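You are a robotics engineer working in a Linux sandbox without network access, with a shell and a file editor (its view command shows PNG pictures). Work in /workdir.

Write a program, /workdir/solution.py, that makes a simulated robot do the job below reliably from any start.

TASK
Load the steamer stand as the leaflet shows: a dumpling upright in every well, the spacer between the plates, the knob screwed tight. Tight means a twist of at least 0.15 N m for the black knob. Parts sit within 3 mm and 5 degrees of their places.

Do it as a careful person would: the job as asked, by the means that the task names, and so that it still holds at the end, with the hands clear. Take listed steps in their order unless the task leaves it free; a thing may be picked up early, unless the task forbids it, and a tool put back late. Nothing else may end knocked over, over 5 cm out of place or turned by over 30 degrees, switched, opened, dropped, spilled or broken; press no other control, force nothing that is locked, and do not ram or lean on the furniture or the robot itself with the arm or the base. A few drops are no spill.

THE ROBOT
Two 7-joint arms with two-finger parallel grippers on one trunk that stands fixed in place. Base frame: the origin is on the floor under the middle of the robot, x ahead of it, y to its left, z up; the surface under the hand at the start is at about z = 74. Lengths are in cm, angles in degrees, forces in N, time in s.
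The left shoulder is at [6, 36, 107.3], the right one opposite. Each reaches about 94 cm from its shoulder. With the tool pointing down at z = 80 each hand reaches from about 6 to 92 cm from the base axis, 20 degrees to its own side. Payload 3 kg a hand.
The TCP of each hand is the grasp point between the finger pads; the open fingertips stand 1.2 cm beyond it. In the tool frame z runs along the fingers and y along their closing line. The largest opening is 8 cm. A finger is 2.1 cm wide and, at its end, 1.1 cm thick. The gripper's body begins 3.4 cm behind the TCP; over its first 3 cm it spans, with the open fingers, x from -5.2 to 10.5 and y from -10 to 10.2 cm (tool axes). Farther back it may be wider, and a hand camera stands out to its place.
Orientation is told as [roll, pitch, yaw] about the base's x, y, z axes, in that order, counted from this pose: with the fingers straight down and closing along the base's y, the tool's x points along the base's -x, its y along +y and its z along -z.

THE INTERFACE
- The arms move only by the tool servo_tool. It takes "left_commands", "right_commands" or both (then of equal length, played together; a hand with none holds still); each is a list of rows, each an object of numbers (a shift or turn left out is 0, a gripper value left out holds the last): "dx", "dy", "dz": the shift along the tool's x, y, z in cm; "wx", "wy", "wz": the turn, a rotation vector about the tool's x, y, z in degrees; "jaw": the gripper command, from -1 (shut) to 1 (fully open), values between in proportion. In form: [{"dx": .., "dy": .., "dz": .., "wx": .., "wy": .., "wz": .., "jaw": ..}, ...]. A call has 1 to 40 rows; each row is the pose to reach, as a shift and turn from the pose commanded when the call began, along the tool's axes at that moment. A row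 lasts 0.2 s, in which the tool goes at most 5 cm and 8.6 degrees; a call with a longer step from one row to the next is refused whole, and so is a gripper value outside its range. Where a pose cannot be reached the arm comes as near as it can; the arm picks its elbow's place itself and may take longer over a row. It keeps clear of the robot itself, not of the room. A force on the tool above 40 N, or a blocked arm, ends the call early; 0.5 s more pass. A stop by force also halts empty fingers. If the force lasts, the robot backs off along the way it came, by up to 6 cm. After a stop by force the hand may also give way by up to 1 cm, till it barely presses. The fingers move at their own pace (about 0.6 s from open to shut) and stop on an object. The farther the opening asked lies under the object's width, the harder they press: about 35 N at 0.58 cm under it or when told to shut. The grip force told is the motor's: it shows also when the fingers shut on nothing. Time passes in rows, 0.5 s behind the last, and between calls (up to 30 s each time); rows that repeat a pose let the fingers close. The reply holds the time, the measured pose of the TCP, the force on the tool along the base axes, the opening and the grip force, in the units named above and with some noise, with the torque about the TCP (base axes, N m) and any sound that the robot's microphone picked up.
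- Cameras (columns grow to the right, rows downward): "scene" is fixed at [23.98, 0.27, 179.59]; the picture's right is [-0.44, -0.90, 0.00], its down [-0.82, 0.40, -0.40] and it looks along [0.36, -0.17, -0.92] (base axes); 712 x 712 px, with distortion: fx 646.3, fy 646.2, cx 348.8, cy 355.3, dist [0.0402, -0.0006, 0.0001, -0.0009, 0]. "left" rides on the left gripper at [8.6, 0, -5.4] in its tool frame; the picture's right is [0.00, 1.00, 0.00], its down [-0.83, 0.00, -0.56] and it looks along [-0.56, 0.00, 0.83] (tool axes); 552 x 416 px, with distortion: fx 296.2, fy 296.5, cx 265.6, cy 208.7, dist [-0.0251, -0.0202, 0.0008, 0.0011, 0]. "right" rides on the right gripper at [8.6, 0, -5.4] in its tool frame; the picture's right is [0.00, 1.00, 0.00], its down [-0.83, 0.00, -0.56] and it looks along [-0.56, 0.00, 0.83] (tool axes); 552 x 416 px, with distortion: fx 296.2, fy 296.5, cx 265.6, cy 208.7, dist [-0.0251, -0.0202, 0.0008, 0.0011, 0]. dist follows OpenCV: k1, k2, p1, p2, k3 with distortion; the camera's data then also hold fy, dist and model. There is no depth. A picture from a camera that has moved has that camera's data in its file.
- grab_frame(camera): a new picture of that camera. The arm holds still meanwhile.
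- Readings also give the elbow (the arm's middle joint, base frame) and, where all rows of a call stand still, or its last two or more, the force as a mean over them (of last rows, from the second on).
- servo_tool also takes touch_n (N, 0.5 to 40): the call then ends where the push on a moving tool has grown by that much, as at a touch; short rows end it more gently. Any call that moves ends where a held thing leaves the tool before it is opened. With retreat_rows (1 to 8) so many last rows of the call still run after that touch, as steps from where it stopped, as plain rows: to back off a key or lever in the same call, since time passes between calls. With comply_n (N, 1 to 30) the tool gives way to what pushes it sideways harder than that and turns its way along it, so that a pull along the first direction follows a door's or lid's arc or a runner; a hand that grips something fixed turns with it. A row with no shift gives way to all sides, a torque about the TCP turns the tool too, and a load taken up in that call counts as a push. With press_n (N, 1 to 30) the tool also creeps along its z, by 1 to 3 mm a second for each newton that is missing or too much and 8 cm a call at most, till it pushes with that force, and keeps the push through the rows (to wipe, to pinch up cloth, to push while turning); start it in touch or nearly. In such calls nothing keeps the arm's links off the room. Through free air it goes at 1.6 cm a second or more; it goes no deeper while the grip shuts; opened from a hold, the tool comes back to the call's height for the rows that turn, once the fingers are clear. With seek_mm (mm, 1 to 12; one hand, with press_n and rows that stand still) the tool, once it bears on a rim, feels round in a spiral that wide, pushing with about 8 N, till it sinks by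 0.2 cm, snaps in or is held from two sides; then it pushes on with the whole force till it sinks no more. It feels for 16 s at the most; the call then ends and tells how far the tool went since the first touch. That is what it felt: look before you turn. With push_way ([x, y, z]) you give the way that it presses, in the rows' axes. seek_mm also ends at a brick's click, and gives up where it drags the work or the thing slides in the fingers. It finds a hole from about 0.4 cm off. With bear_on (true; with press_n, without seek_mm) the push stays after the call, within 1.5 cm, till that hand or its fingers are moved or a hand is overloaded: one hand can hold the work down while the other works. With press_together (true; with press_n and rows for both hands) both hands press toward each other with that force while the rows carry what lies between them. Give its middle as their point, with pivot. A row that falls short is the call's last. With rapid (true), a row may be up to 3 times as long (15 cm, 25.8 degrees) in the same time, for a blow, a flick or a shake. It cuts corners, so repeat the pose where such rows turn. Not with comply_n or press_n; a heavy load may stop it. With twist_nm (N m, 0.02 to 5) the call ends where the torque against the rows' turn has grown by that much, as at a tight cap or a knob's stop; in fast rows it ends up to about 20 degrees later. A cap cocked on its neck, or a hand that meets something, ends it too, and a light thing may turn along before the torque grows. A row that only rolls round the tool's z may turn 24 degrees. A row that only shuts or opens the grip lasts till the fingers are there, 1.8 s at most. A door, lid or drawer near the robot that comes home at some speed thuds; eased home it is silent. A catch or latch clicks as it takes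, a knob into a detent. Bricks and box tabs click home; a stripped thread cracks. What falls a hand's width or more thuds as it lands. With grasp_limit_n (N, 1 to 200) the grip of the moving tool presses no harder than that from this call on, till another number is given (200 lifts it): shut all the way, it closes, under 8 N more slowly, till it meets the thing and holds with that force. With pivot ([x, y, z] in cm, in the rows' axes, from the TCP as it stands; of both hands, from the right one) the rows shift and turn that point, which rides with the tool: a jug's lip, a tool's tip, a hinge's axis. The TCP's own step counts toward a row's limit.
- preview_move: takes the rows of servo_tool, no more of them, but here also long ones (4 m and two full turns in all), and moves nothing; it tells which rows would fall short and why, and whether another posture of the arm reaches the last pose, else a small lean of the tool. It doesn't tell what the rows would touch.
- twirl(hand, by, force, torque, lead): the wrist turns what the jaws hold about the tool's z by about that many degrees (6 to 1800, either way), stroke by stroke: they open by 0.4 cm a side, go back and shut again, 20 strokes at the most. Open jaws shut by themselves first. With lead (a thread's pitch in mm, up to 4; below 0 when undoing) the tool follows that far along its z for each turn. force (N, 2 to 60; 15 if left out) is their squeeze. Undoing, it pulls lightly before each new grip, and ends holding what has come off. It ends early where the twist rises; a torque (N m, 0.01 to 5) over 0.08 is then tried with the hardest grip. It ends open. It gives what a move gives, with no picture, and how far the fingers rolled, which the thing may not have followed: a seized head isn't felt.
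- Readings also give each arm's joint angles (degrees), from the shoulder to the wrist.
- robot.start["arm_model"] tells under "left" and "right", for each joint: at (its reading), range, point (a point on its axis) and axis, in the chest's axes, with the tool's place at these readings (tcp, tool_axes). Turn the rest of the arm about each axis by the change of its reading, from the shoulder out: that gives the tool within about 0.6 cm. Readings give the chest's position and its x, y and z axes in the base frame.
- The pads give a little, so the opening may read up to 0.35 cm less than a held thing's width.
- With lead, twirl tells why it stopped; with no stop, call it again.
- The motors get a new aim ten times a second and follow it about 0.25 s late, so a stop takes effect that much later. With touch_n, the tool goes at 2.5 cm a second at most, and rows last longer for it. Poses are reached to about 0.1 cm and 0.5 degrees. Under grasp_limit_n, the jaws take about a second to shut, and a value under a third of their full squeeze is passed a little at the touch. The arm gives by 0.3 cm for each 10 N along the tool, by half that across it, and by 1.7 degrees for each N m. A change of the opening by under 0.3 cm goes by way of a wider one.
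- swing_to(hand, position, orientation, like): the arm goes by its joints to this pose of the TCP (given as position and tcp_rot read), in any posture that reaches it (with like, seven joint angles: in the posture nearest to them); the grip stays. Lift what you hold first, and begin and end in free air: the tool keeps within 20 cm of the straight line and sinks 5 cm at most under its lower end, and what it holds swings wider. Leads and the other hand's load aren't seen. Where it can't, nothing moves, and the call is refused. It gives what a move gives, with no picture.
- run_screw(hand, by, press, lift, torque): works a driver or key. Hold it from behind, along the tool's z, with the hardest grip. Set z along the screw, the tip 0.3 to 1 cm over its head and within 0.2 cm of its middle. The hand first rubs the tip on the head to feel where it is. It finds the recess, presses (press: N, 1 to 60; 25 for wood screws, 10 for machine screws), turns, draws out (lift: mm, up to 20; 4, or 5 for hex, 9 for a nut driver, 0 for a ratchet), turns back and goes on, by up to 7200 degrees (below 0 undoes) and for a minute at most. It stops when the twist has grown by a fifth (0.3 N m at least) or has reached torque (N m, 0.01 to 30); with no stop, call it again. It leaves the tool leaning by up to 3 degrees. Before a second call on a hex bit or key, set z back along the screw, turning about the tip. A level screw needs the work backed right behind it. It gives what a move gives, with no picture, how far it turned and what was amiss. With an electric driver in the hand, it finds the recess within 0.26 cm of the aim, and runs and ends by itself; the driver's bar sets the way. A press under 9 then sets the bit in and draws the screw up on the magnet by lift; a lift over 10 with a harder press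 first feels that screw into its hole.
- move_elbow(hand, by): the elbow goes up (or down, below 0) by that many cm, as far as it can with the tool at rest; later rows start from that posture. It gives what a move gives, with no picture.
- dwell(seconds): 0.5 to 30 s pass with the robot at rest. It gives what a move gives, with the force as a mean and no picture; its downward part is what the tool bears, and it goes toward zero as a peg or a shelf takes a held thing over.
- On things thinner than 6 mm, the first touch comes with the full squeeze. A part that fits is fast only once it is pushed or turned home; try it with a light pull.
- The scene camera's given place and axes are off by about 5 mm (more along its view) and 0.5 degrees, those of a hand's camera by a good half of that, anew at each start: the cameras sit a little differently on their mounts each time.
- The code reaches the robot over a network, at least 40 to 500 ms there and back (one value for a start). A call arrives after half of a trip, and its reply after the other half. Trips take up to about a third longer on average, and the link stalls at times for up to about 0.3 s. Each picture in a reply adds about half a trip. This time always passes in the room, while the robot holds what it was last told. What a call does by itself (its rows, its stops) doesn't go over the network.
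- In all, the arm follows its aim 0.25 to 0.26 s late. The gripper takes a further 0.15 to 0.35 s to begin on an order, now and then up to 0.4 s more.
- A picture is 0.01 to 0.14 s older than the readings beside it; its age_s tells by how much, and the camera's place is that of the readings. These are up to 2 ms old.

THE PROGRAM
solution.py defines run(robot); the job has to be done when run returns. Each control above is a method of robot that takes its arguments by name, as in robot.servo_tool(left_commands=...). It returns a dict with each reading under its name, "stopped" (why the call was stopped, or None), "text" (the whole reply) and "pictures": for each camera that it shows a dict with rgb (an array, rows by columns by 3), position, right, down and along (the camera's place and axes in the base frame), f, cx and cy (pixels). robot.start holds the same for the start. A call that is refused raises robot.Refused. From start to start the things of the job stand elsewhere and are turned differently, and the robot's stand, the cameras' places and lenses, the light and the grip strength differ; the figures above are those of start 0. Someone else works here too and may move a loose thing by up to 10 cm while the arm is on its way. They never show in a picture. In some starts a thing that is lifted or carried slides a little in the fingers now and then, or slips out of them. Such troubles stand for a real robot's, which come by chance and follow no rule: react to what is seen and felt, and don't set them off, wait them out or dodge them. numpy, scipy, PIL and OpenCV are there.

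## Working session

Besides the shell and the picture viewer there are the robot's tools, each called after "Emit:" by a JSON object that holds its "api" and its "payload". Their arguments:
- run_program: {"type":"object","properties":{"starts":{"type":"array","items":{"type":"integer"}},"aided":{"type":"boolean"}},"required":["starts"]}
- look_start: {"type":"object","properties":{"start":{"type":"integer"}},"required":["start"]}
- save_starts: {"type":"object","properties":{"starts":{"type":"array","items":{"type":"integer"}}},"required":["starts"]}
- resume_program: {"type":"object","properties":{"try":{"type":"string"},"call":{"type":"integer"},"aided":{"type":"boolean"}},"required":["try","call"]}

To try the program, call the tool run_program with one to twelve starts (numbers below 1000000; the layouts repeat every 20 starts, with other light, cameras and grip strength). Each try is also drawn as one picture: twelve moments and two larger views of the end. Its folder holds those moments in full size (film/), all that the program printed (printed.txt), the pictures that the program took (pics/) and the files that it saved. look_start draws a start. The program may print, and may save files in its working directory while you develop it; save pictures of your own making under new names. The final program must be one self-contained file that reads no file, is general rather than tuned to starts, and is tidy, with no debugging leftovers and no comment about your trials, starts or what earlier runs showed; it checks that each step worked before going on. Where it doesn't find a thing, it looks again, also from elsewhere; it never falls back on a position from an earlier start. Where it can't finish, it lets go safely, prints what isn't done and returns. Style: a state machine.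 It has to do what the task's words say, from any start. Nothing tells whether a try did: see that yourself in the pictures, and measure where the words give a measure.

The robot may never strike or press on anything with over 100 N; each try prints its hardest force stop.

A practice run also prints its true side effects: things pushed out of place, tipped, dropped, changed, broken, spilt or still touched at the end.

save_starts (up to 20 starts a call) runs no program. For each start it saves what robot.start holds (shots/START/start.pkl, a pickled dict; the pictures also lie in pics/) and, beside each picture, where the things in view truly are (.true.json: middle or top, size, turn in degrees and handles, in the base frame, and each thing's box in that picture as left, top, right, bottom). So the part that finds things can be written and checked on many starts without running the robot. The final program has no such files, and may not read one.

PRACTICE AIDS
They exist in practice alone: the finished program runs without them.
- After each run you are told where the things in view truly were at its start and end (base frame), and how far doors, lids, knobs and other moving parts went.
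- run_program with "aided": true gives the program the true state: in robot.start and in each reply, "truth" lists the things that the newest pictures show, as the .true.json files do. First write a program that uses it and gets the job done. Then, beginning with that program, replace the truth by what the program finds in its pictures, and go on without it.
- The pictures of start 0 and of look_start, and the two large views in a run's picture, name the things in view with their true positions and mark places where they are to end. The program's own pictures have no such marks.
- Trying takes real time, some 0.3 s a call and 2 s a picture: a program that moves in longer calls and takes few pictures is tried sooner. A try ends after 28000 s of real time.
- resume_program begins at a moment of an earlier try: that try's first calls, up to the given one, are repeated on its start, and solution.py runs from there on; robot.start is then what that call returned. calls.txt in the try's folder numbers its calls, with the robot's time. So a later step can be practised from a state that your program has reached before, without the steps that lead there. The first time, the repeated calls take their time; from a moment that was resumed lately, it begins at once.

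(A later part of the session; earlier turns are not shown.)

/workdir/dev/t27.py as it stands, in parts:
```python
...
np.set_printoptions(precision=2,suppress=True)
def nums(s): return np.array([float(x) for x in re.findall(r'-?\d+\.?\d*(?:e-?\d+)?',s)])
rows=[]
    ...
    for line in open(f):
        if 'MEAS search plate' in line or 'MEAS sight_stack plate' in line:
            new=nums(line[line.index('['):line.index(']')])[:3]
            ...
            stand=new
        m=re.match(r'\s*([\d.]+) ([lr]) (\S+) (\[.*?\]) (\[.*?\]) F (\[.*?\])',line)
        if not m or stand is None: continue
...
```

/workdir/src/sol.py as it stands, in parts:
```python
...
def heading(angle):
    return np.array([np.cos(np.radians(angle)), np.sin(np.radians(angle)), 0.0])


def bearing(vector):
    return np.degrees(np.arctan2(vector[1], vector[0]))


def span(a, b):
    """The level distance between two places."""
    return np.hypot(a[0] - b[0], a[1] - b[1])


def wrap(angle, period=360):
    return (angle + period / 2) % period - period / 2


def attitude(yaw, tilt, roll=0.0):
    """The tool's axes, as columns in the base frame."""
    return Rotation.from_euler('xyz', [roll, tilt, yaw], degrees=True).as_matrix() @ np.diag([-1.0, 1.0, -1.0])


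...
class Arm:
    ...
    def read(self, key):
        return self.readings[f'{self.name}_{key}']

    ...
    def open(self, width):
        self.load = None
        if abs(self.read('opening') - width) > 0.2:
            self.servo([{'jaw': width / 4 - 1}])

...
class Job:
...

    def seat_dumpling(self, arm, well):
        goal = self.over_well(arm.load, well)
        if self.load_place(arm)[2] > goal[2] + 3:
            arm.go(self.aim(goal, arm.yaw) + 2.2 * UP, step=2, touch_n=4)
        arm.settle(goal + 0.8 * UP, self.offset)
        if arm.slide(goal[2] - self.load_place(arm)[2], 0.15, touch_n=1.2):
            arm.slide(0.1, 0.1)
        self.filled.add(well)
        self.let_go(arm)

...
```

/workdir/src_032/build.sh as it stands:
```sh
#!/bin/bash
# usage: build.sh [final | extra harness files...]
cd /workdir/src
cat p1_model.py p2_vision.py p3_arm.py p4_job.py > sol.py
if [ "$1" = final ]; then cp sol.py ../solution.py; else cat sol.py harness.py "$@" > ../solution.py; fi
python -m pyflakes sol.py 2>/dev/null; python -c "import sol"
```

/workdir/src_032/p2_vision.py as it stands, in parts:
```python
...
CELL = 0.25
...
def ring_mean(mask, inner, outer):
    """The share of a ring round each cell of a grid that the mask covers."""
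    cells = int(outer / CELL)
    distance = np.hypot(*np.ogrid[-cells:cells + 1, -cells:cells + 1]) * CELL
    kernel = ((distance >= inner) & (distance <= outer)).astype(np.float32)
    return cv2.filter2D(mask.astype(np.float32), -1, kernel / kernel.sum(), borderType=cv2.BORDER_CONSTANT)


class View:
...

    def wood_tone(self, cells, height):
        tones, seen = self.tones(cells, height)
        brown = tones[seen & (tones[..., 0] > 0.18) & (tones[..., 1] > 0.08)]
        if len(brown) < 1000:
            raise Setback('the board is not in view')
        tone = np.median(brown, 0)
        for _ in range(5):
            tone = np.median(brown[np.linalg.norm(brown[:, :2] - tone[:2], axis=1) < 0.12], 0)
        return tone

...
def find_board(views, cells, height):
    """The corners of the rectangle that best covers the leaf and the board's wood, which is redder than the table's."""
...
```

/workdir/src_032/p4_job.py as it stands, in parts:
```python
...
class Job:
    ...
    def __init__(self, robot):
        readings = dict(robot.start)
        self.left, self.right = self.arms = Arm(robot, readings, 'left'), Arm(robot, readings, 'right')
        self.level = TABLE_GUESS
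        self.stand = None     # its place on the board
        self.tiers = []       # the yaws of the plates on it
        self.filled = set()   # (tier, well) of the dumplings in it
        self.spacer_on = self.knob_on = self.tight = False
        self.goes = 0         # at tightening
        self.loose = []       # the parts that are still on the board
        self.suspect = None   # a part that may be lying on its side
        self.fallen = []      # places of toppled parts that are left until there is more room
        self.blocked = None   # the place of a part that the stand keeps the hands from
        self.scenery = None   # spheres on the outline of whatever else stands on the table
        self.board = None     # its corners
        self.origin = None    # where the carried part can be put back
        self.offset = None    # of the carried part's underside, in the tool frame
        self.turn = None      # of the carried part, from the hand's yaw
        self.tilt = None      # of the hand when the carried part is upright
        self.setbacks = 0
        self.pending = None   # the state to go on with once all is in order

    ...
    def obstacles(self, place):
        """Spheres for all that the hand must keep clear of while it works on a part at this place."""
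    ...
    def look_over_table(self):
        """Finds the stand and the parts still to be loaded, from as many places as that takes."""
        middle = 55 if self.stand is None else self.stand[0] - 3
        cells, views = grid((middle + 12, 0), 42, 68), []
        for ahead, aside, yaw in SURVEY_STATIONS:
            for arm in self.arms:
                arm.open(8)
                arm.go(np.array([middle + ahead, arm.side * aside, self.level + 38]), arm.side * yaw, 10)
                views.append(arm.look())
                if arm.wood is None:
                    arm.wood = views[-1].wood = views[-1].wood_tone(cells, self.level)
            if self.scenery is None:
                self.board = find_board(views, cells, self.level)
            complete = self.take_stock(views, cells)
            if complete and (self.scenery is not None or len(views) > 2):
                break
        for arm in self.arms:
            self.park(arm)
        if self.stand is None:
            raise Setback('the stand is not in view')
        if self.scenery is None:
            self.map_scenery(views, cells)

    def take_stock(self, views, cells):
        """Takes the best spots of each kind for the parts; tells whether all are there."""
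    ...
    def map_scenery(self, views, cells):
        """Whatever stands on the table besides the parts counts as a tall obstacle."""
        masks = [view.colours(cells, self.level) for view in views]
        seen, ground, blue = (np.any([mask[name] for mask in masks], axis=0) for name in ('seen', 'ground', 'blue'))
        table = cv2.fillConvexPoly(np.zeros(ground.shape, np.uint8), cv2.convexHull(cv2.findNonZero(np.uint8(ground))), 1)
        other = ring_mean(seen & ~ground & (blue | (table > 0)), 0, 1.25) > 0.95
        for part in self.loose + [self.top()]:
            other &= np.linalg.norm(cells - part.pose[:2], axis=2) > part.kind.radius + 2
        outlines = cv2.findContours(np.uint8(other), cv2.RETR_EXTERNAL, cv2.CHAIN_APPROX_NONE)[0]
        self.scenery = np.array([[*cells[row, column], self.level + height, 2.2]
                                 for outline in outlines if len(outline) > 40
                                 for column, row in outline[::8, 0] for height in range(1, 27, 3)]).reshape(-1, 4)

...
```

```bash
cd /workdir/src; python - <<'E'
import re
p=open('p2_vision.py').read()
p=p.replace('''    def wood_tone(self, cells, height):
        tones, seen = self.tones(cells, height)
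''','''    def wood_tone(self, cells, height):
        """The hue and brightness of the wood, which is the reddest of the large brown surfaces."""
        tones, seen = self.tones(cells, height)
''')
p=p.replace("tone = np.median(brown, 0)\n","tone = np.median(brown[brown[:, 0] > np.median(brown[:, 0])], 0)\n")
open('p2_vision.py','w').write(p)
p=open('p4_job.py').read()
p=p.replace('''                if arm.wood is None:
                    arm.wood = views[-1].wood = views[-1].wood_tone(cells, self.level)
            if self.scenery is None:
                self.board = find_board(views, cells, self.level)
            complete = self.take_stock(views, cells)
            if complete and (self.scenery is not None or len(views) > 2):
                break
''','''                if not self.mapped and len(views) <= 2:
                    arm.wood = views[-1].wood = views[-1].wood_tone(cells, self.level)
            if not self.mapped:
                self.board = find_board(views, cells, self.level)
            complete = self.take_stock(views, cells)
            if complete and (self.mapped or len(views) > 2):
                break
''')
p=p.replace('''        if self.scenery is None:
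            self.map_scenery(views, cells)
''','''        if not self.mapped:
            self.map_scenery(views, cells)
            self.mapped = complete
''')
p=p.replace('''        self.board = None     # its corners
''','''        self.board = None     # its corners
        self.mapped = False   # whether these two are from a look that showed every part
''')
p=p.replace('''        """Whatever stands on the table besides the parts counts as a tall obstacle."""
''','''        """The tray and whatever stands behind the board count as tall obstacles."""
''')
p=p.replace('''        table = cv2.fillConvexPoly(np.zeros(ground.shape, np.uint8), cv2.convexHull(cv2.findNonZero(np.uint8(ground))), 1)
        other = ring_mean(seen & ~ground & (blue | (table > 0)), 0, 1.25) > 0.95
''','''        depth = min(np.diff(self.board, axis=0), key=np.linalg.norm)
        corners = (self.board + depth * np.sign(depth[0]) - cells[0, 0]) / CELL
        behind = cv2.fillConvexPoly(np.zeros(seen.shape, np.uint8), np.int32(corners[:, ::-1]), 1) > 0
        other = ring_mean(seen & ~ground & (blue | behind), 0, 1.25) > 0.95
''')
open('p4_job.py','w').write(p)
E
./build.sh; cd ../dev; python t30.py | awk '{print $1,$2,$(NF-2),$(NF-1),$NF}' | tr '\n' ';'; python t29.py '033*' '032_start4[0-7]'
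```

```text
033_start60 l [-0.04 0.05 0.04];033_start60 r [-0.02 0.01 0.03];033_start61 l [-0.04 0.02 -0.14];033_start61 r [-0.01 0. 0.04];033_start62 l [-0.03 0.01 0.04];033_start62 r [-0.03 0. 0.07];033_start63 l [-0.04 0.04 0.01];033_start63 r [-0.02 0.01 0.04];033_start64 l [-0.04 0.01 0.01];033_start64 r [-0.02 0.01 0.04];033_start65 l [-0.03 0.02 0.03];033_start65 r [-0.02 0.01 0.06];033_start66 l [-0.04 0.01 -0.02];033_start66 r [-0.01 0.01 0.01];033_start67 l [-0.03 0.02 0.05];033_start67 r [-0.03 0.01 0.04];033_start68 l [-0.04 0.02 0.09];033_start68 r [-0.01 0.01 0.02];033_start69 l [-0.03 0.02 0.03];033_start69 r [-0.03 0.01 0.02];033_start70 l [-0.03 0.03 0.03];033_start70 r [-0.02 0.02 0.03];033_start71 l [-0.04 0.03 0.02];033_start71 r [-0.03 0.01 0.03];032_start40 l [-0.05 0.04 0.02];032_start40 r [-0.02 0.01 0.04];032_start41 l [-0.03 0.03 -0.03];032_start41 r 0.02 -0. ];032_start42 l [-0.03 0.01 0.05];032_start42 r [-0.03 0. 0.07];032_start43 l [-0.05 0.03 0.04];032_start43 r [-0.02 0. 0.03];032_start44 l [-0.03 0.02 0.06];032_start44 r [-0.02 0.01 0.09];032_start45 l [-0.03 0.02 0.02];032_start45 r [-0.03 0.01 0.07];032_start46 l [-0.04 0.02 0.06];032_start46 r [-0.02 -0. 0.02];032_start47 l [-0.03 0.02 0.05];032_start47 r [-0.02 0.01 0.04];032_start48 l [-0.03 0.02 0.05];032_start48 r [-0.01 -0. 0.03];032_start49 l [-0.03 0.01 0.03];032_start49 r [-0.03 0.01 0.03];032_start50 l 0.05 -0. ];032_start50 r [-0.02 0.02 0.02];032_start51 l [-0.04 0.03 0.03];032_start51 r [-0.03 0.01 0.04];033_start60 [True, True] 10 1692
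033_start61 [True, True] 10 1233
033_start62 [True, True] 10 999
033_start63 [True, True] 10 1350
033_start64 [True, True] 10 837
033_start65 [True, True] 10 954
033_start66 [True, True] 10 1098
033_start67 [True, True] 10 1233
033_start68 [True, True] 10 1107
033_start69 [True, True] 10 1125
033_start70 [True, True] 10 1710
033_start71 [True, True] 10 1395
032_start40 [True, True] 10 1665
032_start41 [True, True] 10 1242
032_start42 [True, True] 10 963
032_start43 [True, True] 10 1350
032_start44 [True, True] 10 801
032_start45 [True, True] 10 963
032_start46 [True, True] 10 1098
032_start47 [True, True] 10 1233
```

View /workdir/dev/a.png

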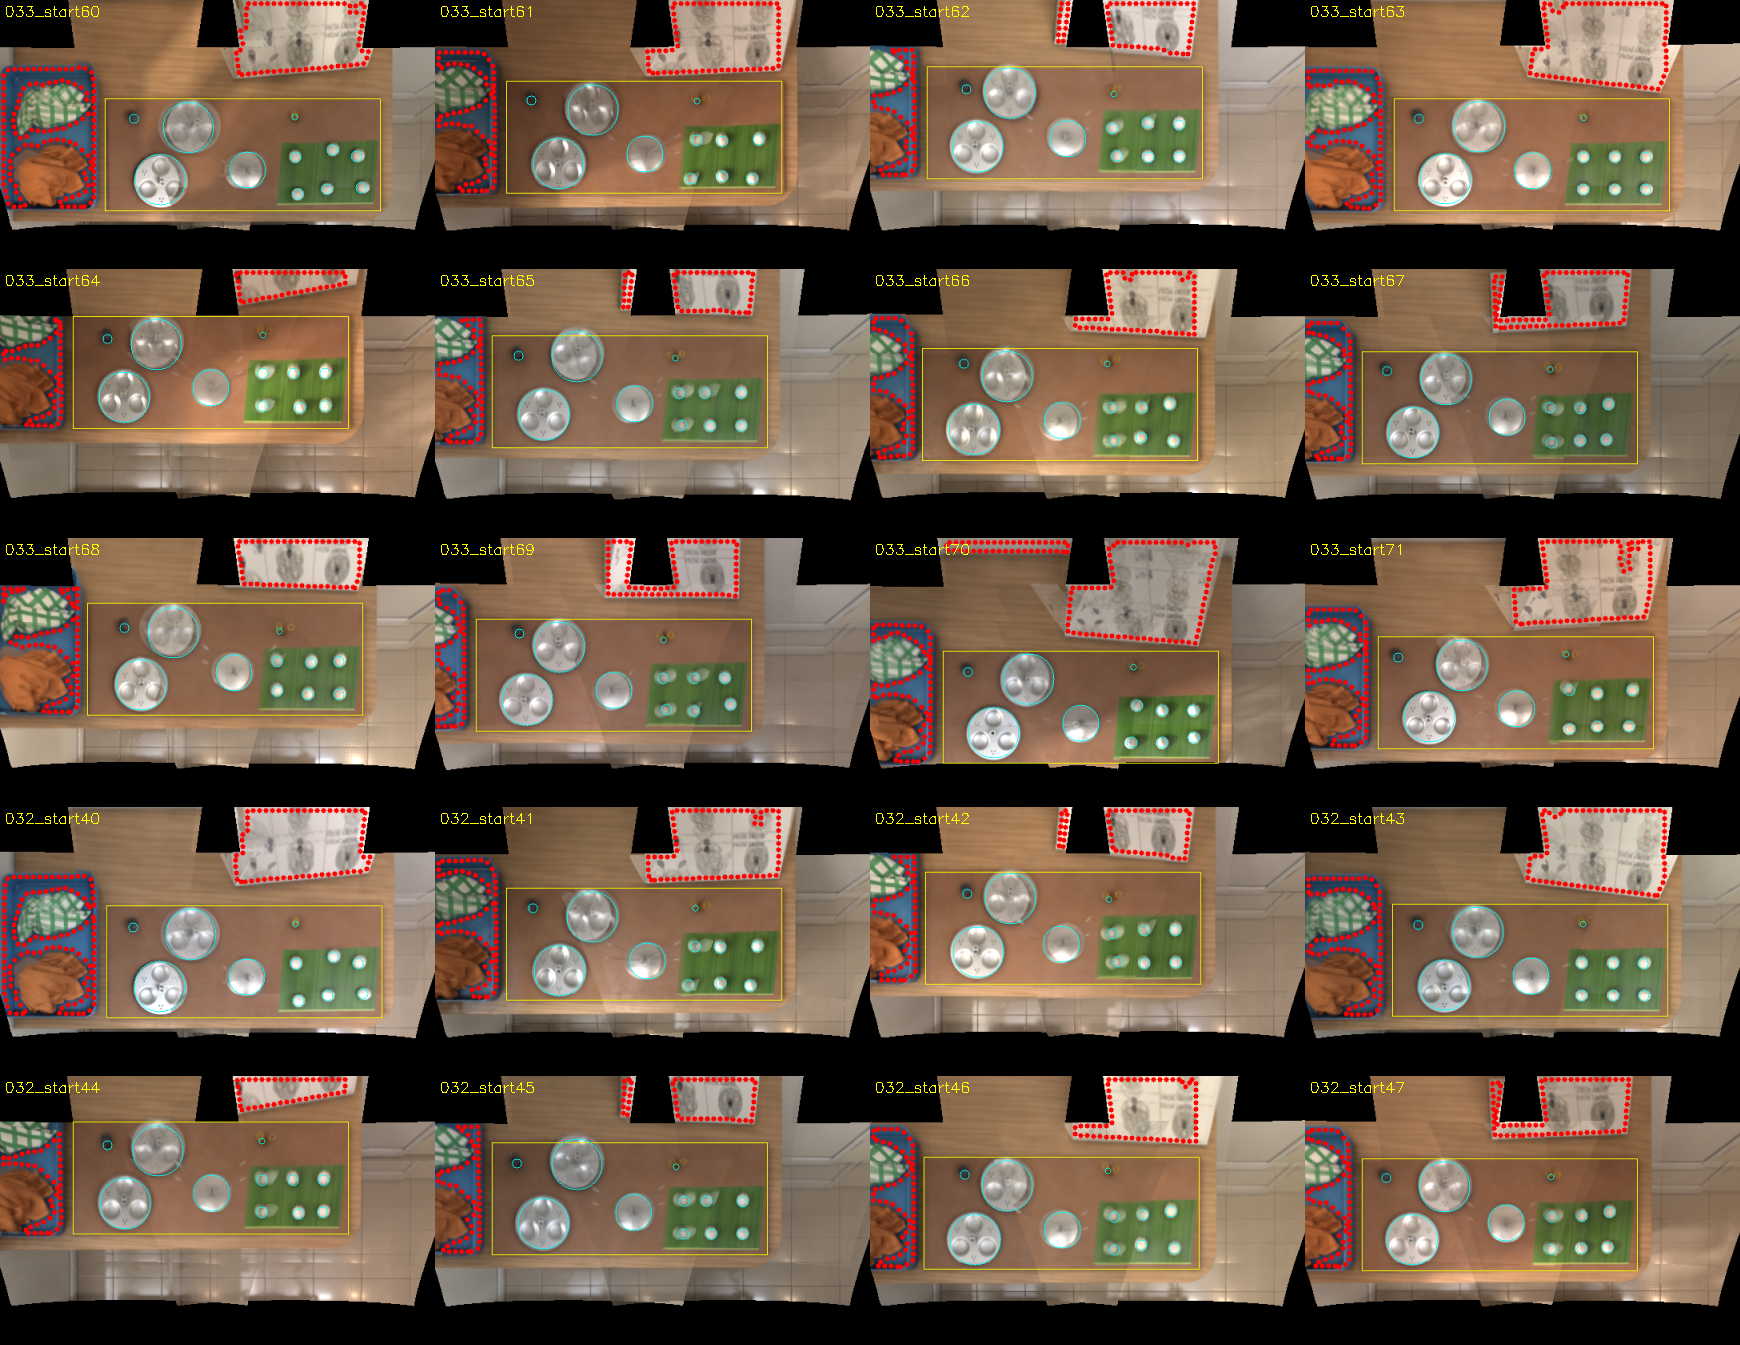

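```bash
cd /workdir/dev; for s in 43 51; do t=$(grep "SETBACK.*check_wells" ../runs/032_start$s/log.txt | head -1 | awk '{print int($1)}'); ./lg 032_start$s $((t-32)) $((t+8)) 230; echo; done; python t27.py '../runs/032*/log.txt'
```

```text
 797.3 l tighten/open [56.84,-2.94,89.11] [-0.1,0.1,45.0] F [0.0,1.0,0.7] Tz -0.02 op 5.05 ff 0.0 REL -77 stand -97 z 86.6 
 799.0 l check_knob/view_stack/travel/rise/go [56.78,-2.88,91.79] [-0.1,0.1,45.0] F [-0.1,-0.3,0.1] Tz 0.01 op 5.05 ff 0.1 REL -77 stand -97 z 86.6 
 800.6 l check_knob/view_stack/travel/go [57.6,-2.32,98.64] [0.0,10.1,44.8] F [0.1,0.7,-0.6] Tz 0.02 op 5.05 ff 0.1 REL -77 stand -97 z 86.6 
 800.6 PIC 92 left check_knob/view_stack/look
 800.6 MEAS search plate [ 56.89 -2.97 83.15 147.56 0.18 -0.4 ] score 1.00 from guess 0.12 ERR [-0.01 0.03 0.15] yaw 0.6 tilt 0
 800.6 MEAS sits_on_rod knob [56.88 -2.89 86.69 0. 0. 0. ] score 0.88 from guess 0.09 ERR [0.08 0.01 0.09] yaw 0.0 tilt 0
 806.2 l check_wells/view_stack/use/park/go [59.05,51.03,103.25] [0.1,-0.1,0.0] F [0.4,1.0,-1.0] Tz 0.0 op 5.05 ff 0.2 
 810.1 r check_wells/view_stack/travel/go [57.07,-2.14,98.6] [0.3,10.1,78.1] F [0.5,0.5,0.2] Tz 0.05 op 6.05 ff 0.1 
 810.1 PIC 93 right check_wells/view_stack/look
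 810.1 MEAS search plate [ 56.9 -2.99 83.06 147.46 -0.07 -0.21] score 1.00 from guess 0.02 ERR [-0. 0.01 0.06] yaw 0.5 tilt 0
 810.1 MEAS check_wells dumpling [61.09 -0.88 83.37 0. 0. 0. ] score 0.86 from guess 0.11 ERR [-0.01 0.02 0.07] yaw 0.0 tilt 0
 810.1 MEAS check_wells dumpling [56.83 -7.64 83.37 0. 0. 0. ] score 0.97 from guess 0.14 ERR [ 0.03 -0.04 0.07] yaw 0.0 tilt 0
 810.1 MEAS check_wells dumpling [53.28 -0.5 83.37 0. 0. 0. ] score 0.83 from guess 0.26 ERR [-0.02 0. 0.07] yaw 0.0 tilt 0
 816.1 r check_wells/grasp/hover/use/park/go [58.8,-50.82,102.86] [-0.1,-0.4,-0.1] F [-0.5,-0.5,-0.2] Tz -0.01 op 6.05 ff 0.1 
 817.6 l check_wells/grasp/hover/open [59.04,50.99,103.27] [0.1,-0.1,0.0] F [1.3,0.1,-0.7] Tz 0.01 op 5.43 ff 0.1 
 821.7 l check_wells/grasp/hover/travel/go [53.22,-0.39,92.13] [0.0,-19.7,-37.6] F [-0.5,-0.9,-0.3] Tz -0.02 op 5.43 ff 0.1 
 823.1 l check_wells/grasp/hover/go [53.25,-0.45,91.09] [-0.1,-20.2,-37.5] F [-0.8,0.5,0.3] Tz 0.01 op 5.43 ff 0.0 
 823.1 PIC 94 left check_wells/grasp/look
 823.1 MEAS grasp dumpling [53.46 -0.71 83.37 0. 0. 0. ] score 0.72 from guess 0.28 ERR [ 0.16 -0.21 0.07] yaw 0.0 tilt 0
 826.9 l check_wells/grasp/straddle/go [53.45,-0.8,86.16] [-0.1,-20.1,-38.0] F [0.6,-0.5,-0.2] Tz 0.01 op 5.43 ff 0.1 
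 828.2 l check_wells/grasp/straddle/settle [53.55,-0.72,86.04] [-0.1,-20.1,-38.0] F [-0.8,0.5,0.3] Tz -0.01 op 5.43 ff 0.0 
 828.2 PIC 95 left check_wells/grasp/look
 828.2 MEAS grasp dumpling [52.96 -0.32 83.37 0. 0. 0. ] score 0.47 from guess 0.64 ERR [-0.34 0.18 0.07] yaw 0.0 tilt 0
 828.2 SETBACK the dumpling is not between the fingers check_wells/grasp
 830.6 l recover/clear_hands/park/rise/go [53.42,-0.75,92.49] [0.0,-19.8,-37.9] F [-0.1,0.2,0.0] Tz -0.01 op 5.43 ff 0.1 
 834.6 l recover/clear_hands/park/go [58.92,50.88,103.19] [0.1,0.0,0.0] F [-0.8,0.3,-0.6] Tz 0.01 op 5.43 ff 0.1 

 713.0 l tighten/open [56.47,1.53,88.94] [-0.5,-0.1,47.1] F [-0.3,-0.6,0.5] Tz 0.01 op 5.04 ff 0.1 REL -131 stand -99 z 86.6 
 714.5 l check_knob/view_stack/travel/rise/go [56.5,1.58,91.68] [0.0,-0.1,46.6] F [1.0,1.2,-0.7] Tz 0.01 op 5.04 ff 0.0 REL -131 stand -99 z 86.6 
 716.1 l check_knob/view_stack/travel/go [56.91,2.26,98.6] [0.0,10.1,47.1] F [0.4,-0.5,-0.5] Tz 0.0 op 5.04 ff 0.0 REL -131 stand -99 z 86.6 
 716.1 PIC 84 left check_knob/view_stack/look
 716.1 MEAS search plate [ 56.46 1.46 83.05 149.29 -0.01 -0.18] score 1.00 from guess 0.21 ERR [-0.04 -0.04 0.05] yaw 0.3 tilt 0
 718.9 l check_knob/view_stack/travel/go [57.11,2.16,98.49] [0.0,10.1,47.2] F [0.0,0.0,0.3] Tz -0.03 op 5.04 ff 0.1 REL -131 stand -99 z 86.6 
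 718.9 PIC 85 left check_knob/view_stack/look
 718.9 MEAS search plate [ 56.44 1.47 83.07 149.3 -0. -0.17] score 1.00 from guess 0.03 ERR [-0.06 -0.03 0.07] yaw 0.3 tilt 0
 718.9 MEAS sits_on_rod knob [56.4 1.49 86.76 0. 0. 0. ] score 1.00 from guess 0.04 ERR [ 0. -0.01 0.16] yaw 0.0 tilt 0
 724.0 l check_wells/view_stack/use/park/go [58.99,51.08,103.13] [0.3,-0.1,0.0] F [0.3,-0.3,0.1] Tz 0.0 op 5.04 ff 0.0 
 728.0 r check_wells/view_stack/travel/go [57.16,2.01,98.53] [-0.1,10.2,36.5] F [-0.4,0.4,-0.6] Tz -0.01 op 5.94 ff 0.1 
 728.0 PIC 86 right check_wells/view_stack/look
 728.0 MEAS search plate [ 56.41 1.46 83. 149.22 0.01 -0.13] score 1.00 from guess 0.03 ERR [-0.09 -0.04 0. ] yaw 0.2 tilt 0
 728.0 MEAS check_wells dumpling [60.69 3.82 83.31 0. 0. 0. ] score 0.86 from guess 0.29 ERR [-0.01 0.02 0.01] yaw 0.0 tilt 0
 734.1 r check_wells/grasp/hover/use/park/go [59.06,-50.79,102.76] [0.3,-0.1,0.3] F [-0.2,-0.2,0.8] Tz -0.06 op 5.94 ff 0.1 
 735.5 l check_wells/grasp/hover/open [59.0,51.05,103.14] [0.3,-0.1,0.0] F [0.2,0.0,0.8] Tz -0.02 op 5.45 ff 0.0 
 739.3 l check_wells/grasp/hover/travel/go [60.5,3.77,92.69] [0.0,22.1,-0.4] F [0.6,-0.5,-0.6] Tz 0.01 op 5.45 ff 0.1 
 740.6 l check_wells/grasp/hover/go [60.78,3.83,91.02] [0.0,22.1,-0.4] F [-0.7,0.4,-0.2] Tz -0.01 op 5.45 ff 0.0 
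 740.6 PIC 87 left check_wells/grasp/look
 740.6 MEAS grasp dumpling [60.62 3.82 83.31 0. 0. 0. ] score 0.74 from guess 0.06 ERR [-0.08 0.02 0.01] yaw 0.0 tilt 0
 744.1 l check_wells/grasp/straddle/go [60.69,3.8,85.78] [0.0,22.1,-0.4] F [0.9,-0.3,-0.4] Tz 0.01 op 5.45 ff 0.1 ['STOP8: touch
 744.1 SETBACK the left hand did not get through: STOP8: touch
 745.9 l recover/clear_hands/park/rise/go [60.68,3.81,92.58] [0.0,22.1,-0.4] F [-0.9,0.8,0.2] Tz -0.04 op 5.45 ff 0.1 
 749.5 l recover/clear_hands/park/go [59.18,50.9,103.2] [0.1,0.2,-0.2] F [0.6,0.6,0.6] Tz 0.04 op 5.45 ff 0.1 
 750.8 l recover/look_over_table/open [59.19,50.88,103.19] [0.1,0.2,-0.2] F [-1.2,0.4,-0.4] Tz -0.02 op 8.0 ff 0.1 

35
032_start41 195.5 r [-5.75 -3.13 -6.06] tilt -20 z 80.16 F 0.6 moved 0.08
032_start44 244.0 r [ 5.67  2.56 -6.39] tilt 15 z 80.16 F 0.9 moved 0.03
032_start50 230.3 r [ 5.78 -2.21 -6.37] tilt 15 z 80.16 F 1.8 moved 0.03
032_start46 245.6 r [ 5.78 -2.31 -6.24] tilt 15 z 80.27 F 0.9 moved 0.05
032_start41 318.0 r [ 5.88  2.13 -6.24] tilt 15 z 80.26 F 1.4 moved 0.03
032_start47 315.5 r [ 5.96 -1.83 -6.28] tilt 15 z 80.21 F 1.4 moved 0.04
032_start51 199.6 r [ 5.98  1.8  -6.24] tilt 15 z 80.24 F 0.7 moved 0.02
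032_start48 228.4 r [ 6.03  1.77 -6.26] tilt 15 z 80.19 F 0.8 moved 0.05
032_start51 292.3 r [ 6.05  2.05 -6.26] tilt 15 z 80.18 F 1.4 moved 0.02
032_start40 195.9 r [ 6.07 -2.07 -6.26] tilt 15 z 80.16 F 0.7 moved 0.03
032_start45 239.9 r [ 6.21  1.77 -6.16] tilt 15 z 80.21 F 0.7 moved 0.04
032_start41 272.3 l [ 6.41 -2.58 -5.63] tilt 22 z 80.18 F 1.3 moved 0.02
032_start42 295.1 r [ 6.41 -2.49 -5.45] tilt 22 z 80.33 F 0.5 moved 0.01
032_start45 331.5 r [ 6.42 -2.49 -5.58] tilt 22 z 80.21 F 1.1 moved 0.01

[(('r', -20, -6.0, -3.0), 1), (('r', 14, 6.0, -1.5), 1), (('r', 15, 5.5, 2.5), 1), (('r', 15, 6.0, -2.5), 2), (('r', 15, 6.0, -2.0), 7), (('r', 15, 6.0, -1.5), 5), (('r', 15, 6.0, 1.5), 2), (('r', 15, 6.0, 2.0), 10), (('r', 15, 6.5, -1.5), 2), (('l', 22, 6.5, -2.5), 1), (('r', 22, 6.5, -2.5), 3)]
```

```bash
cd /workdir/dev; cat > t31.py <<'E'
import sys,glob,re; sys.path.insert(0,'/workdir/src')
from sol import *
np.set_printoptions(precision=2,suppress=True,linewidth=200)
def nums(s): return np.array([float(x) for x in re.findall(r'-?\d+\.?\d*(?:e-?\d+)?',s)])
for f in sorted(glob.glob(sys.argv[1])):
    H={}; 
    for line in open(f):
        if 'MEAS search plate' in line or 'MEAS sight_stack plate' in line: pl=nums(line[line.index('['):line.index(']')])
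        if 'MEAS check_wells dumpling' in line:
            p=nums(line[line.index('['):line.index(']')]); d=p[:2]-pl[:2]
            a=bearing(d); 
            key=(int(p[2]>80),int(round((a-bearing(heading(pl[3])))/120))%3)
            k=min([k for k in H if k[0]==key[0]],key=lambda k:abs(wrap(k[1]-a)),default=None)
            if k is None or abs(wrap(k[1]-a))>50: k=(key[0],int(a)); H[k]=[]
            H[k].append('%+.2f/%+.2f'%(np.hypot(*d)-4.6,np.radians(wrap(a-pl[3],120))*4.6))
    print(f.split('/')[2])
    for k,v in H.items(): print('   ',k,' '.join(v))
E
python t31.py '../runs/032*/log.txt'
```

```text
032_start40
    (0, 87) +0.11/-0.13 +0.06/-0.02 +0.12/-0.18
    (0, -150) +0.06/+0.03 +0.03/+0.07
    (0, -29) +0.16/+0.06
    (1, 150) +0.02/+0.04 -0.01/+0.03 -0.01/-0.01 -0.10/+0.03
    (1, -88) -0.24/+0.05 -0.26/+0.07 +0.10/-0.08 +0.12/-0.08
    (1, 31) +0.27/+0.03 -0.18/+0.07 -0.18/+0.08 -0.16/+0.08
032_start41
    (0, 92) -0.12/-0.17 -0.21/-0.16 -0.15/+0.11 -0.13/+0.06
    (0, -144) +0.14/+0.03 +0.09/+0.01 +0.07/+0.01
    (0, -25) +0.17/-0.00
    (1, 153) +0.05/-0.08 +0.07/+0.01 +0.06/-0.03 +0.05/-0.03
    (1, -83) -0.07/+0.15 -0.09/+0.16 -0.11/+0.12
    (1, 34) +0.16/+0.03 +0.14/+0.05
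032_start42
    (0, 97) +0.08/+0.06 +0.06/+0.23 -0.01/+0.12
    (0, -143) +0.09/-0.01 -0.01/+0.10
    (0, -25) +0.06/-0.18
    (1, 156) -0.12/-0.04 -0.14/-0.05 -0.10/-0.01 -0.14/-0.01
    (1, -83) -0.03/-0.02 -0.03/-0.04 -0.05/-0.01
    (1, 36) -0.04/-0.03 +0.02/+0.01
032_start43
    (0, 94) +0.02/+0.08 +0.07/+0.13 -0.01/+0.03
    (0, -148) +0.11/-0.14 +0.09/-0.11
    (0, -26) +0.16/-0.07
    (1, 152) -0.06/-0.11 -0.11/-0.15 -0.16/-0.16 -0.21/-0.16 -0.15/-0.12
    (1, -84) +0.05/+0.10 +0.03/+0.14 +0.05/+0.13 +0.05/+0.17
    (1, 33) +0.11/-0.07 +0.09/-0.06 +0.09/-0.08
032_start44
    (0, 93) +0.10/-0.03
032_start45
    (0, 96) +0.05/+0.08 +0.05/+0.14 +0.01/+0.07
    (0, -144) +0.13/+0.02 +0.14/+0.08
    (0, -26) +0.13/-0.14
    (1, 155) -0.11/+0.02 -0.15/-0.00 -0.17/-0.01 -0.19/+0.01
    (1, -83) -0.07/+0.05 -0.09/+0.11 -0.09/+0.06
    (1, 36) +0.15/+0.02 +0.23/+0.07
032_start46
    (0, 97) +0.21/-0.09 +0.17/-0.03 +0.11/-0.07
    (0, -141) +0.13/+0.03 +0.17/+0.12
    (0, -23) +0.07/-0.16
    (1, 157) -0.01/-0.00 -0.02/-0.03 -0.05/-0.03 -0.16/-0.07
    (1, -82) -0.25/-0.02 +0.05/-0.02 +0.05/+0.03 +0.08/+0.08
    (1, 40) +0.25/+0.12 -0.17/+0.14 -0.07/+0.11
032_start47
    (0, 94) +0.11/-0.10 +0.15/-0.05 +0.09/-0.09
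    (0, -143) +0.17/+0.05 +0.11/+0.11
    (0, -22) +0.04/+0.11
    (1, 142) +0.04/-0.17 +0.03/-0.20 +0.02/-0.21 -0.03/-0.24
    (1, -96) +0.17/-0.08 +0.17/-0.04 +0.16/-0.01
    (1, 25) +0.15/+0.10 +0.22/+0.09
032_start48
    (0, 86) +0.14/-0.01 +0.15/+0.08 +0.06/+0.01
    (0, -152) +0.06/-0.01 +0.05/+0.05
    (0, -33) +0.19/-0.10
    (1, 148) +0.15/+0.03 +0.16/+0.04 +0.13/-0.01 +0.07/+0.01
    (1, -91) -0.11/+0.01 -0.13/+0.06 -0.14/+0.03
    (1, 27) +0.06/-0.05 +0.04/-0.02
032_start49
    (0, 102) +0.03/+0.08 +0.02/+0.16 -0.07/+0.10
    (0, -139) -0.07/-0.05 -0.07/+0.03
    (0, -18) +0.13/+0.02
    (1, 159) +0.18/-0.14 +0.17/-0.17 +0.16/-0.18 +0.16/-0.22 -0.13/-0.13
    (1, -78) -0.10/+0.01 -0.10/+0.08 -0.10/+0.05 -0.09/+0.05
    (1, 43) +0.09/+0.16 +0.14/+0.15 +0.14/+0.15
032_start50
    (0, 99) +0.13/-0.01 +0.05/+0.05 +0.12/-0.13
    (0, -141) +0.12/-0.05 +0.06/-0.02
    (0, -21) +0.11/-0.07
    (1, 158) +0.03/-0.02 +0.01/-0.01 +0.00/-0.03 -0.01/-0.02
    (1, -81) +0.02/-0.06 +0.00/-0.02 +0.01/-0.02
    (1, 38) +0.26/-0.06 +0.10/+0.04 +0.15/+0.03
032_start51
    (0, 97) +0.05/-0.02 +0.06/+0.05 +0.06/-0.01
    (0, -142) +0.22/-0.02 +0.18/-0.01
    (0, -22) +0.14/-0.03
    (1, 158) -0.06/+0.04 -0.13/+0.06 -0.14/+0.00 -0.08/+0.03
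    (1, -81) -0.02/+0.04 -0.03/+0.09 -0.04/+0.06
    (1, 37) +0.16/-0.04 +0.29/-0.03 +0.23/-0.02
```

```bash
cd /workdir/dev; cat > t32.py <<'E'
import sys,glob,re; sys.path.insert(0,'/workdir/src')
from sol import *
np.set_printoptions(precision=2,suppress=True,linewidth=200,sign=' ',floatmode='fixed')
def nums(s): return np.array([float(x) for x in re.findall(r'-?\d+\.?\d*(?:e-?\d+)?',s)])
def br(line,k=0): return nums(re.findall(r'\[[^\]]*\]',line)[k])
rows=[]
for f in sorted(glob.glob(sys.argv[1])):
    rel=None
    for line in open(f):
        if 'MEAS search plate' in line and 'ERR' in line:
            pl=br(line)
        m=re.match(r'\s*([\d.]+) ([lr]) (\S+) (\[.*?\]) (\[.*?\]) F (\[.*?\])',line)
        if m and 'seat_dumpling' in line and 'HELD' in line:
            t,h,name,p,r,F=m.groups(); p,r=nums(p),nums(r); A=attitude(r[2],r[1],r[0])
            held=nums(line[line.index('HELD'):line.index('tilt')]); c=p+A@held
            wells=[pl[:3]+4.6*heading(pl[3]+120*k) for k in range(3)]
            aim=min(wells,key=lambda w:span(w,c)); rel=(f.split('/')[2],t,h,r,p,c,aim,name,pl[2])
        if 'MEAS check_wells dumpling' in line and rel:
            p=br(line); true=p[:3]-br(line,1)
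            if span(p,rel[5])<1.5:
                w=min([pl[:3]+4.6*heading(pl[3]+120*k) for k in range(3)],key=lambda w:span(w,p))
                B=np.array([heading(rel[3][2]),heading(rel[3][2]+90)]).T
                rows.append((rel[3][1],rel[8]>80,rel[7].startswith('check'),(rel[5]-rel[6])@B,(true-rel[5])@B,(p[:3]-true)@B,(w-rel[6])@B,(p[:3]-w)@B,rel[5][2]-1.9-true[2],rel[0],rel[1],rel[2]))
                rel=None
rows.sort(key=lambda r:(r[2],r[1],round(r[0]/4)))
print('tilt upper regrasp | held-aim | after-held | meas-true | wellnow-aim | final | drop')
for r in rows: print('%4.0f %d %d'%r[:3],*r[3:8],'%.2f'%r[8],*r[9:])
for k in range(3,8):
    a=np.array([r[k] for r in rows]); print(k,a.mean(0),a.std(0))
E
python t32.py '../runs/032*/log.txt'
```

```text
tilt upper regrasp | held-aim | after-held | meas-true | wellnow-aim | final | drop
 -20 0 0 [ 0.29 -0.01] [-0.07  0.07] [ 0.05 -0.05] [ 0.07 -0.02] [ 0.20  0.04] 0.70 032_start41 194.3 r
  15 0 0 [ 0.12  0.04] [-0.04 -0.14] [ 0.05  0.03] [-0.03 -0.00] [ 0.16 -0.07] 0.70 032_start40 194.6 r
  15 0 0 [ 0.05  0.05] [ 0.00 -0.00] [-0.03 -0.01] [-0.02 -0.01] [ 0.05  0.05] 0.80 032_start40 237.4 r
  15 0 0 [ 0.09 -0.01] [-0.00 -0.00] [ 0.05 -0.04] [-0.03 -0.03] [ 0.17 -0.02] 0.70 032_start40 339.7 r
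  15 0 0 [ 0.14 -0.01] [-0.01  0.00] [-0.01  0.04] [ 0.01 -0.04] [ 0.12  0.08] 0.70 032_start41 238.7 r
  15 0 0 [ 0.08  0.01] [-0.00 -0.00] [ 0.06 -0.06] [-0.02  0.02] [ 0.15 -0.08] 0.80 032_start41 316.8 r
  15 0 0 [ 0.06  0.04] [ 0.13  0.04] [-0.14 -0.04] [-0.04  0.01] [ 0.10  0.03] 0.69 032_start42 199.8 r
  15 0 0 [ 0.11 -0.07] [-0.00 -0.00] [-0.05  0.09] [-0.03 -0.02] [ 0.08  0.03] 0.80 032_start42 247.2 r
  15 0 0 [-0.04  0.07] [ 0.10  0.04] [-0.11 -0.03] [-0.03 -0.01] [-0.02  0.08] 0.80 032_start43 264.6 r
  15 0 0 [ 0.17 -0.07] [-0.03 -0.10] [-0.02  0.09] [-0.03  0.01] [ 0.15 -0.10] 0.80 032_start43 309.8 r
  15 0 0 [ 0.01 -0.02] [ 0.00 -0.00] [ 0.10 -0.06] [ 0.01  0.06] [ 0.11 -0.14] 0.60 032_start43 356.8 r
  15 0 0 [ 0.08  0.02] [ 0.00  0.00] [-0.03 -0.08] [-0.02  0.03] [ 0.07 -0.08] 0.80 032_start44 242.7 r
  15 0 0 [ 0.09  0.01] [-0.00 -0.00] [-0.06  0.03] [-0.04 -0.02] [ 0.07  0.05] 0.80 032_start45 238.7 r
  15 0 0 [ 0.04  0.01] [-0.00  0.00] [ 0.01  0.02] [-0.05 -0.03] [ 0.11  0.06] 0.70 032_start45 284.0 r
  15 0 0 [ 0.15 -0.09] [ 0.03 -0.14] [-0.08  0.07] [-0.05  0.01] [ 0.16 -0.16] 0.70 032_start46 199.1 r
  15 0 0 [ 0.04 -0.01] [ 0.01  0.10] [-0.00 -0.01] [-0.05 -0.02] [ 0.10  0.09] 0.80 032_start46 244.3 r
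  15 0 0 [-0.03 -0.11] [-0.00 -0.00] [ 0.10 -0.03] [-0.06 -0.02] [ 0.13 -0.12] 0.80 032_start46 286.7 r
  15 0 0 [ 0.02 -0.12] [ 0.05  0.09] [-0.06 -0.08] [-0.05  0.03] [ 0.06 -0.14] 0.90 032_start47 212.0 r
  15 0 0 [ 0.02  0.04] [-0.00  0.00] [ 0.02  0.05] [-0.10 -0.02] [ 0.14  0.11] 0.60 032_start47 261.3 r
  15 0 0 [-0.03  0.04] [ 0.00  0.00] [-0.03  0.07] [-0.04  0.00] [-0.01  0.11] 0.70 032_start47 314.0 r
  15 0 0 [ 0.04  0.00] [ 0.09 -0.03] [-0.07 -0.04] [-0.06 -0.01] [ 0.12 -0.06] 0.80 032_start48 227.3 r
  15 0 0 [ 0.11  0.02] [-0.00 -0.00] [-0.08 -0.01] [-0.03 -0.01] [ 0.06  0.01] 0.70 032_start48 266.6 r
  15 0 0 [ 0.12 -0.08] [ 0.06  0.08] [-0.00 -0.04] [-0.03 -0.02] [ 0.22 -0.02] 0.60 032_start48 308.6 r
  15 0 0 [-0.02  0.09] [ 0.09 -0.05] [-0.04  0.01] [-0.03 -0.02] [ 0.06  0.06] 0.90 032_start49 208.2 r
  15 0 0 [-0.05 -0.13] [-0.00 -0.00] [-0.01  0.01] [-0.02 -0.05] [-0.04 -0.07] 0.70 032_start49 254.6 r
  15 0 0 [ 0.08 -0.03] [-0.03  0.09] [ 0.03 -0.02] [-0.04 -0.01] [ 0.12  0.05] 0.80 032_start50 183.4 r
  15 0 0 [ 0.01 -0.05] [ 0.00 -0.00] [ 0.10  0.04] [-0.02 -0.02] [ 0.13  0.01] 0.70 032_start50 229.1 r
  15 0 0 [-0.12 -0.10] [ 0.11  0.09] [ 0.06 -0.10] [-0.02  0.00] [ 0.07 -0.11] 0.60 032_start50 274.8 r
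  15 0 0 [ 0.06  0.02] [ 0.09 -0.05] [-0.14 -0.01] [-0.03 -0.01] [ 0.04 -0.04] 0.90 032_start51 198.5 r
  15 0 0 [ 0.18  0.01] [ 0.00 -0.00] [ 0.02  0.04] [-0.01 -0.01] [ 0.22  0.05] 0.70 032_start51 245.2 r
  15 0 0 [ 0.08  0.01] [ 0.00 -0.00] [ 0.01 -0.09] [-0.02  0.01] [ 0.11 -0.09] 0.80 032_start51 291.0 r
  22 0 0 [ 0.08 -0.04] [ 0.03 -0.13] [ 0.04  0.04] [-0.00 -0.02] [ 0.14 -0.12] 0.80 032_start42 293.7 r
  22 0 0 [ 0.12 -0.06] [-0.00 -0.00] [ 0.08  0.01] [ 0.01  0.01] [ 0.19 -0.05] 0.70 032_start45 330.3 r
  22 0 0 [ 0.06  0.07] [-0.00  0.00] [-0.02  0.00] [-0.06 -0.01] [ 0.09  0.09] 0.60 032_start49 302.0 r
  -8 1 0 [ 0.14  0.06] [ 0.00  0.00] [-0.04 -0.06] [-0.04 -0.02] [ 0.15  0.03] 0.70 032_start45 672.9 r
   0 1 0 [ 0.06  0.01] [-0.00 -0.00] [ 0.03 -0.03] [ 0.12  0.01] [-0.03 -0.03] 0.80 032_start40 502.2 r
   0 1 0 [ 0.37  0.02] [-0.13  0.05] [ 0.07 -0.00] [ 0.06  0.01] [ 0.24  0.06] 0.70 032_start40 545.3 r
  -0 1 0 [ 0.26  0.00] [ 0.00  0.00] [-0.04 -0.05] [-0.05  0.01] [ 0.26 -0.05] 0.70 032_start40 583.6 r
  -0 1 0 [ 0.07 -0.10] [ 0.06  0.08] [-0.14 -0.03] [-0.08 -0.01] [ 0.08 -0.05] 0.60 032_start41 470.1 r
  -0 1 0 [ 0.18 -0.16] [-0.00  0.00] [-0.06  0.04] [ 0.01  0.01] [ 0.11 -0.13] 0.60 032_start41 506.5 r
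   0 1 0 [ 0.10  0.02] [ 0.00 -0.00] [ 0.05 -0.02] [-0.01 -0.02] [ 0.16  0.00] 0.60 032_start41 544.6 r
   0 1 0 [ 0.25  0.01] [-0.10  0.00] [ 0.05 -0.04] [ 0.07 -0.02] [ 0.13 -0.01] 0.70 032_start42 503.7 r
   0 1 0 [ 0.05  0.03] [ 0.10  0.03] [-0.13  0.00] [ 0.01  0.04] [ 0.02  0.03] 0.70 032_start42 543.6 r
   0 1 0 [ 0.24  0.06] [-0.10  0.10] [ 0.06 -0.12] [ 0.09 -0.03] [ 0.10  0.07] 0.90 032_start43 519.4 r
   0 1 0 [ 0.09 -0.06] [ 0.00  0.00] [-0.03 -0.01] [ 0.06  0.04] [-0.00 -0.11] 0.70 032_start43 559.6 r
   0 1 0 [-0.00 -0.04] [ 0.06 -0.08] [-0.01  0.00] [-0.04 -0.02] [ 0.08 -0.10] 0.70 032_start43 598.1 r
   0 1 0 [ 0.15  0.02] [ 0.10 -0.10] [-0.04  0.01] [ 0.12 -0.02] [ 0.09 -0.06] 0.60 032_start45 478.9 r
   0 1 0 [ 0.21  0.05] [ 0.01 -0.10] [-0.05  0.02] [ 0.08 -0.00] [ 0.08 -0.03] 0.70 032_start45 636.8 r
   0 1 0 [ 0.20  0.00] [-0.10  0.11] [ 0.01 -0.15] [ 0.10 -0.04] [ 0.01  0.00] 0.80 032_start46 440.1 r
   0 1 0 [ 0.32  0.04] [ 0.07  0.12] [-0.05 -0.06] [ 0.12 -0.02] [ 0.22  0.12] 0.80 032_start46 477.7 r
  -0 1 0 [ 0.21  0.05] [-0.00 -0.00] [ 0.01 -0.04] [-0.05 -0.02] [ 0.27  0.03] 0.60 032_start46 541.9 r
  -0 1 0 [ 0.07 -0.16] [ 0.05  0.09] [-0.03 -0.07] [-0.02 -0.00] [ 0.11 -0.14] 0.80 032_start47 532.9 r
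  -0 1 0 [-0.18  0.01] [-0.00  0.00] [ 0.03  0.00] [ 0.03 -0.01] [-0.19  0.02] 0.70 032_start47 573.7 r
   0 1 0 [ 0.09  0.02] [ 0.00 -0.00] [ 0.04  0.02] [-0.05 -0.01] [ 0.18  0.04] 0.70 032_start47 617.8 r
   0 1 0 [ 0.04  0.08] [-0.09 -0.02] [ 0.04 -0.03] [ 0.13  0.00] [-0.15  0.03] 0.70 032_start48 449.8 r
   0 1 0 [ 0.17  0.03] [-0.04  0.09] [ 0.02 -0.08] [ 0.05 -0.00] [ 0.10  0.04] 0.70 032_start48 484.2 r
   0 1 0 [ 0.04 -0.00] [-0.00 -0.00] [-0.01 -0.05] [-0.03 -0.01] [ 0.06 -0.04] 0.70 032_start48 518.4 r
   0 1 0 [ 0.18 -0.10] [ 0.00  0.00] [-0.01  0.01] [-0.04 -0.04] [ 0.22 -0.05] 0.80 032_start49 494.3 r
  -0 1 0 [ 0.10 -0.06] [ 0.00  0.00] [ 0.03  0.08] [ 0.04 -0.00] [ 0.09  0.03] 0.70 032_start49 535.3 r
  -0 1 0 [ 0.07  0.12] [ 0.00 -0.00] [-0.00  0.02] [-0.05 -0.01] [ 0.11  0.15] 0.70 032_start49 577.7 r
   0 1 0 [ 0.11 -0.01] [ 0.00  0.10] [-0.02 -0.10] [ 0.12 -0.05] [-0.02  0.03] 0.90 032_start50 662.3 r
  -0 1 0 [ 0.12  0.03] [-0.00  0.00] [-0.05  0.05] [ 0.10  0.04] [-0.04  0.05] 0.70 032_start50 758.9 r
  -0 1 0 [ 0.26  0.02] [ 0.00 -0.00] [-0.05 -0.06] [-0.05 -0.02] [ 0.26 -0.03] 0.70 032_start50 795.9 r
  -0 1 0 [ 0.13 -0.01] [ 0.00 -0.00] [-0.01 -0.05] [ 0.08 -0.00] [ 0.04 -0.06] 0.90 032_start51 444.7 r
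  -0 1 0 [ 0.22 -0.02] [ 0.00 -0.00] [-0.06 -0.01] [ 0.13 -0.01] [ 0.03 -0.02] 0.70 032_start51 483.1 r
  -0 1 0 [ 0.21  0.00] [ 0.00 -0.00] [-0.10 -0.05] [-0.05 -0.01] [ 0.16 -0.04] 0.70 032_start51 520.8 r
   8 1 0 [ 0.04  0.03] [ 0.09 -0.04] [-0.05  0.05] [ 0.05 -0.00] [ 0.03  0.04] 0.81 032_start42 584.6 r
  22 0 1 [-0.21  0.03] [ 0.00  0.00] [ 0.00 -0.01] [-0.02  0.02] [-0.18  0.01] 0.10 032_start41 271.1 l
   0 1 1 [-0.20 -0.06] [ 0.00 -0.00] [ 0.00  0.01] [-0.01 -0.03] [-0.19 -0.03] 0.20 032_start40 616.6 l
  -0 1 1 [-0.13  0.04] [ 0.00  0.00] [ 0.02  0.03] [ 0.02  0.01] [-0.12  0.05] 0.20 032_start40 648.6 r
   0 1 1 [ 0.00  0.00] [ 0.00  0.00] [-0.03 -0.07] [ 0.03 -0.07] [-0.05  0.00] 0.10 032_start46 503.7 r
   0 1 1 [-0.22  0.08] [ 0.00  0.00] [ 0.01 -0.05] [ 0.01  0.01] [-0.21  0.03] 0.20 032_start46 574.1 l
   0 1 1 [-0.10  0.01] [ 0.00  0.00] [-0.02  0.00] [-0.02  0.01] [-0.11  0.01] 0.20 032_start50 822.4 l
  15 1 1 [-0.15 -0.02] [ 0.00 -0.00] [ 0.01 -0.08] [ 0.02 -0.01] [-0.16 -0.09] 0.20 032_start49 816.9 l
3 [ 0.08 -0.01] [ 0.12  0.06]
4 [ 0.01  0.00] [ 0.05  0.05]
5 [-0.01 -0.02] [ 0.05  0.05]
6 [ 0.00 -0.01] [ 0.06  0.02]
7 [ 0.07 -0.01] [ 0.11  0.07]
```

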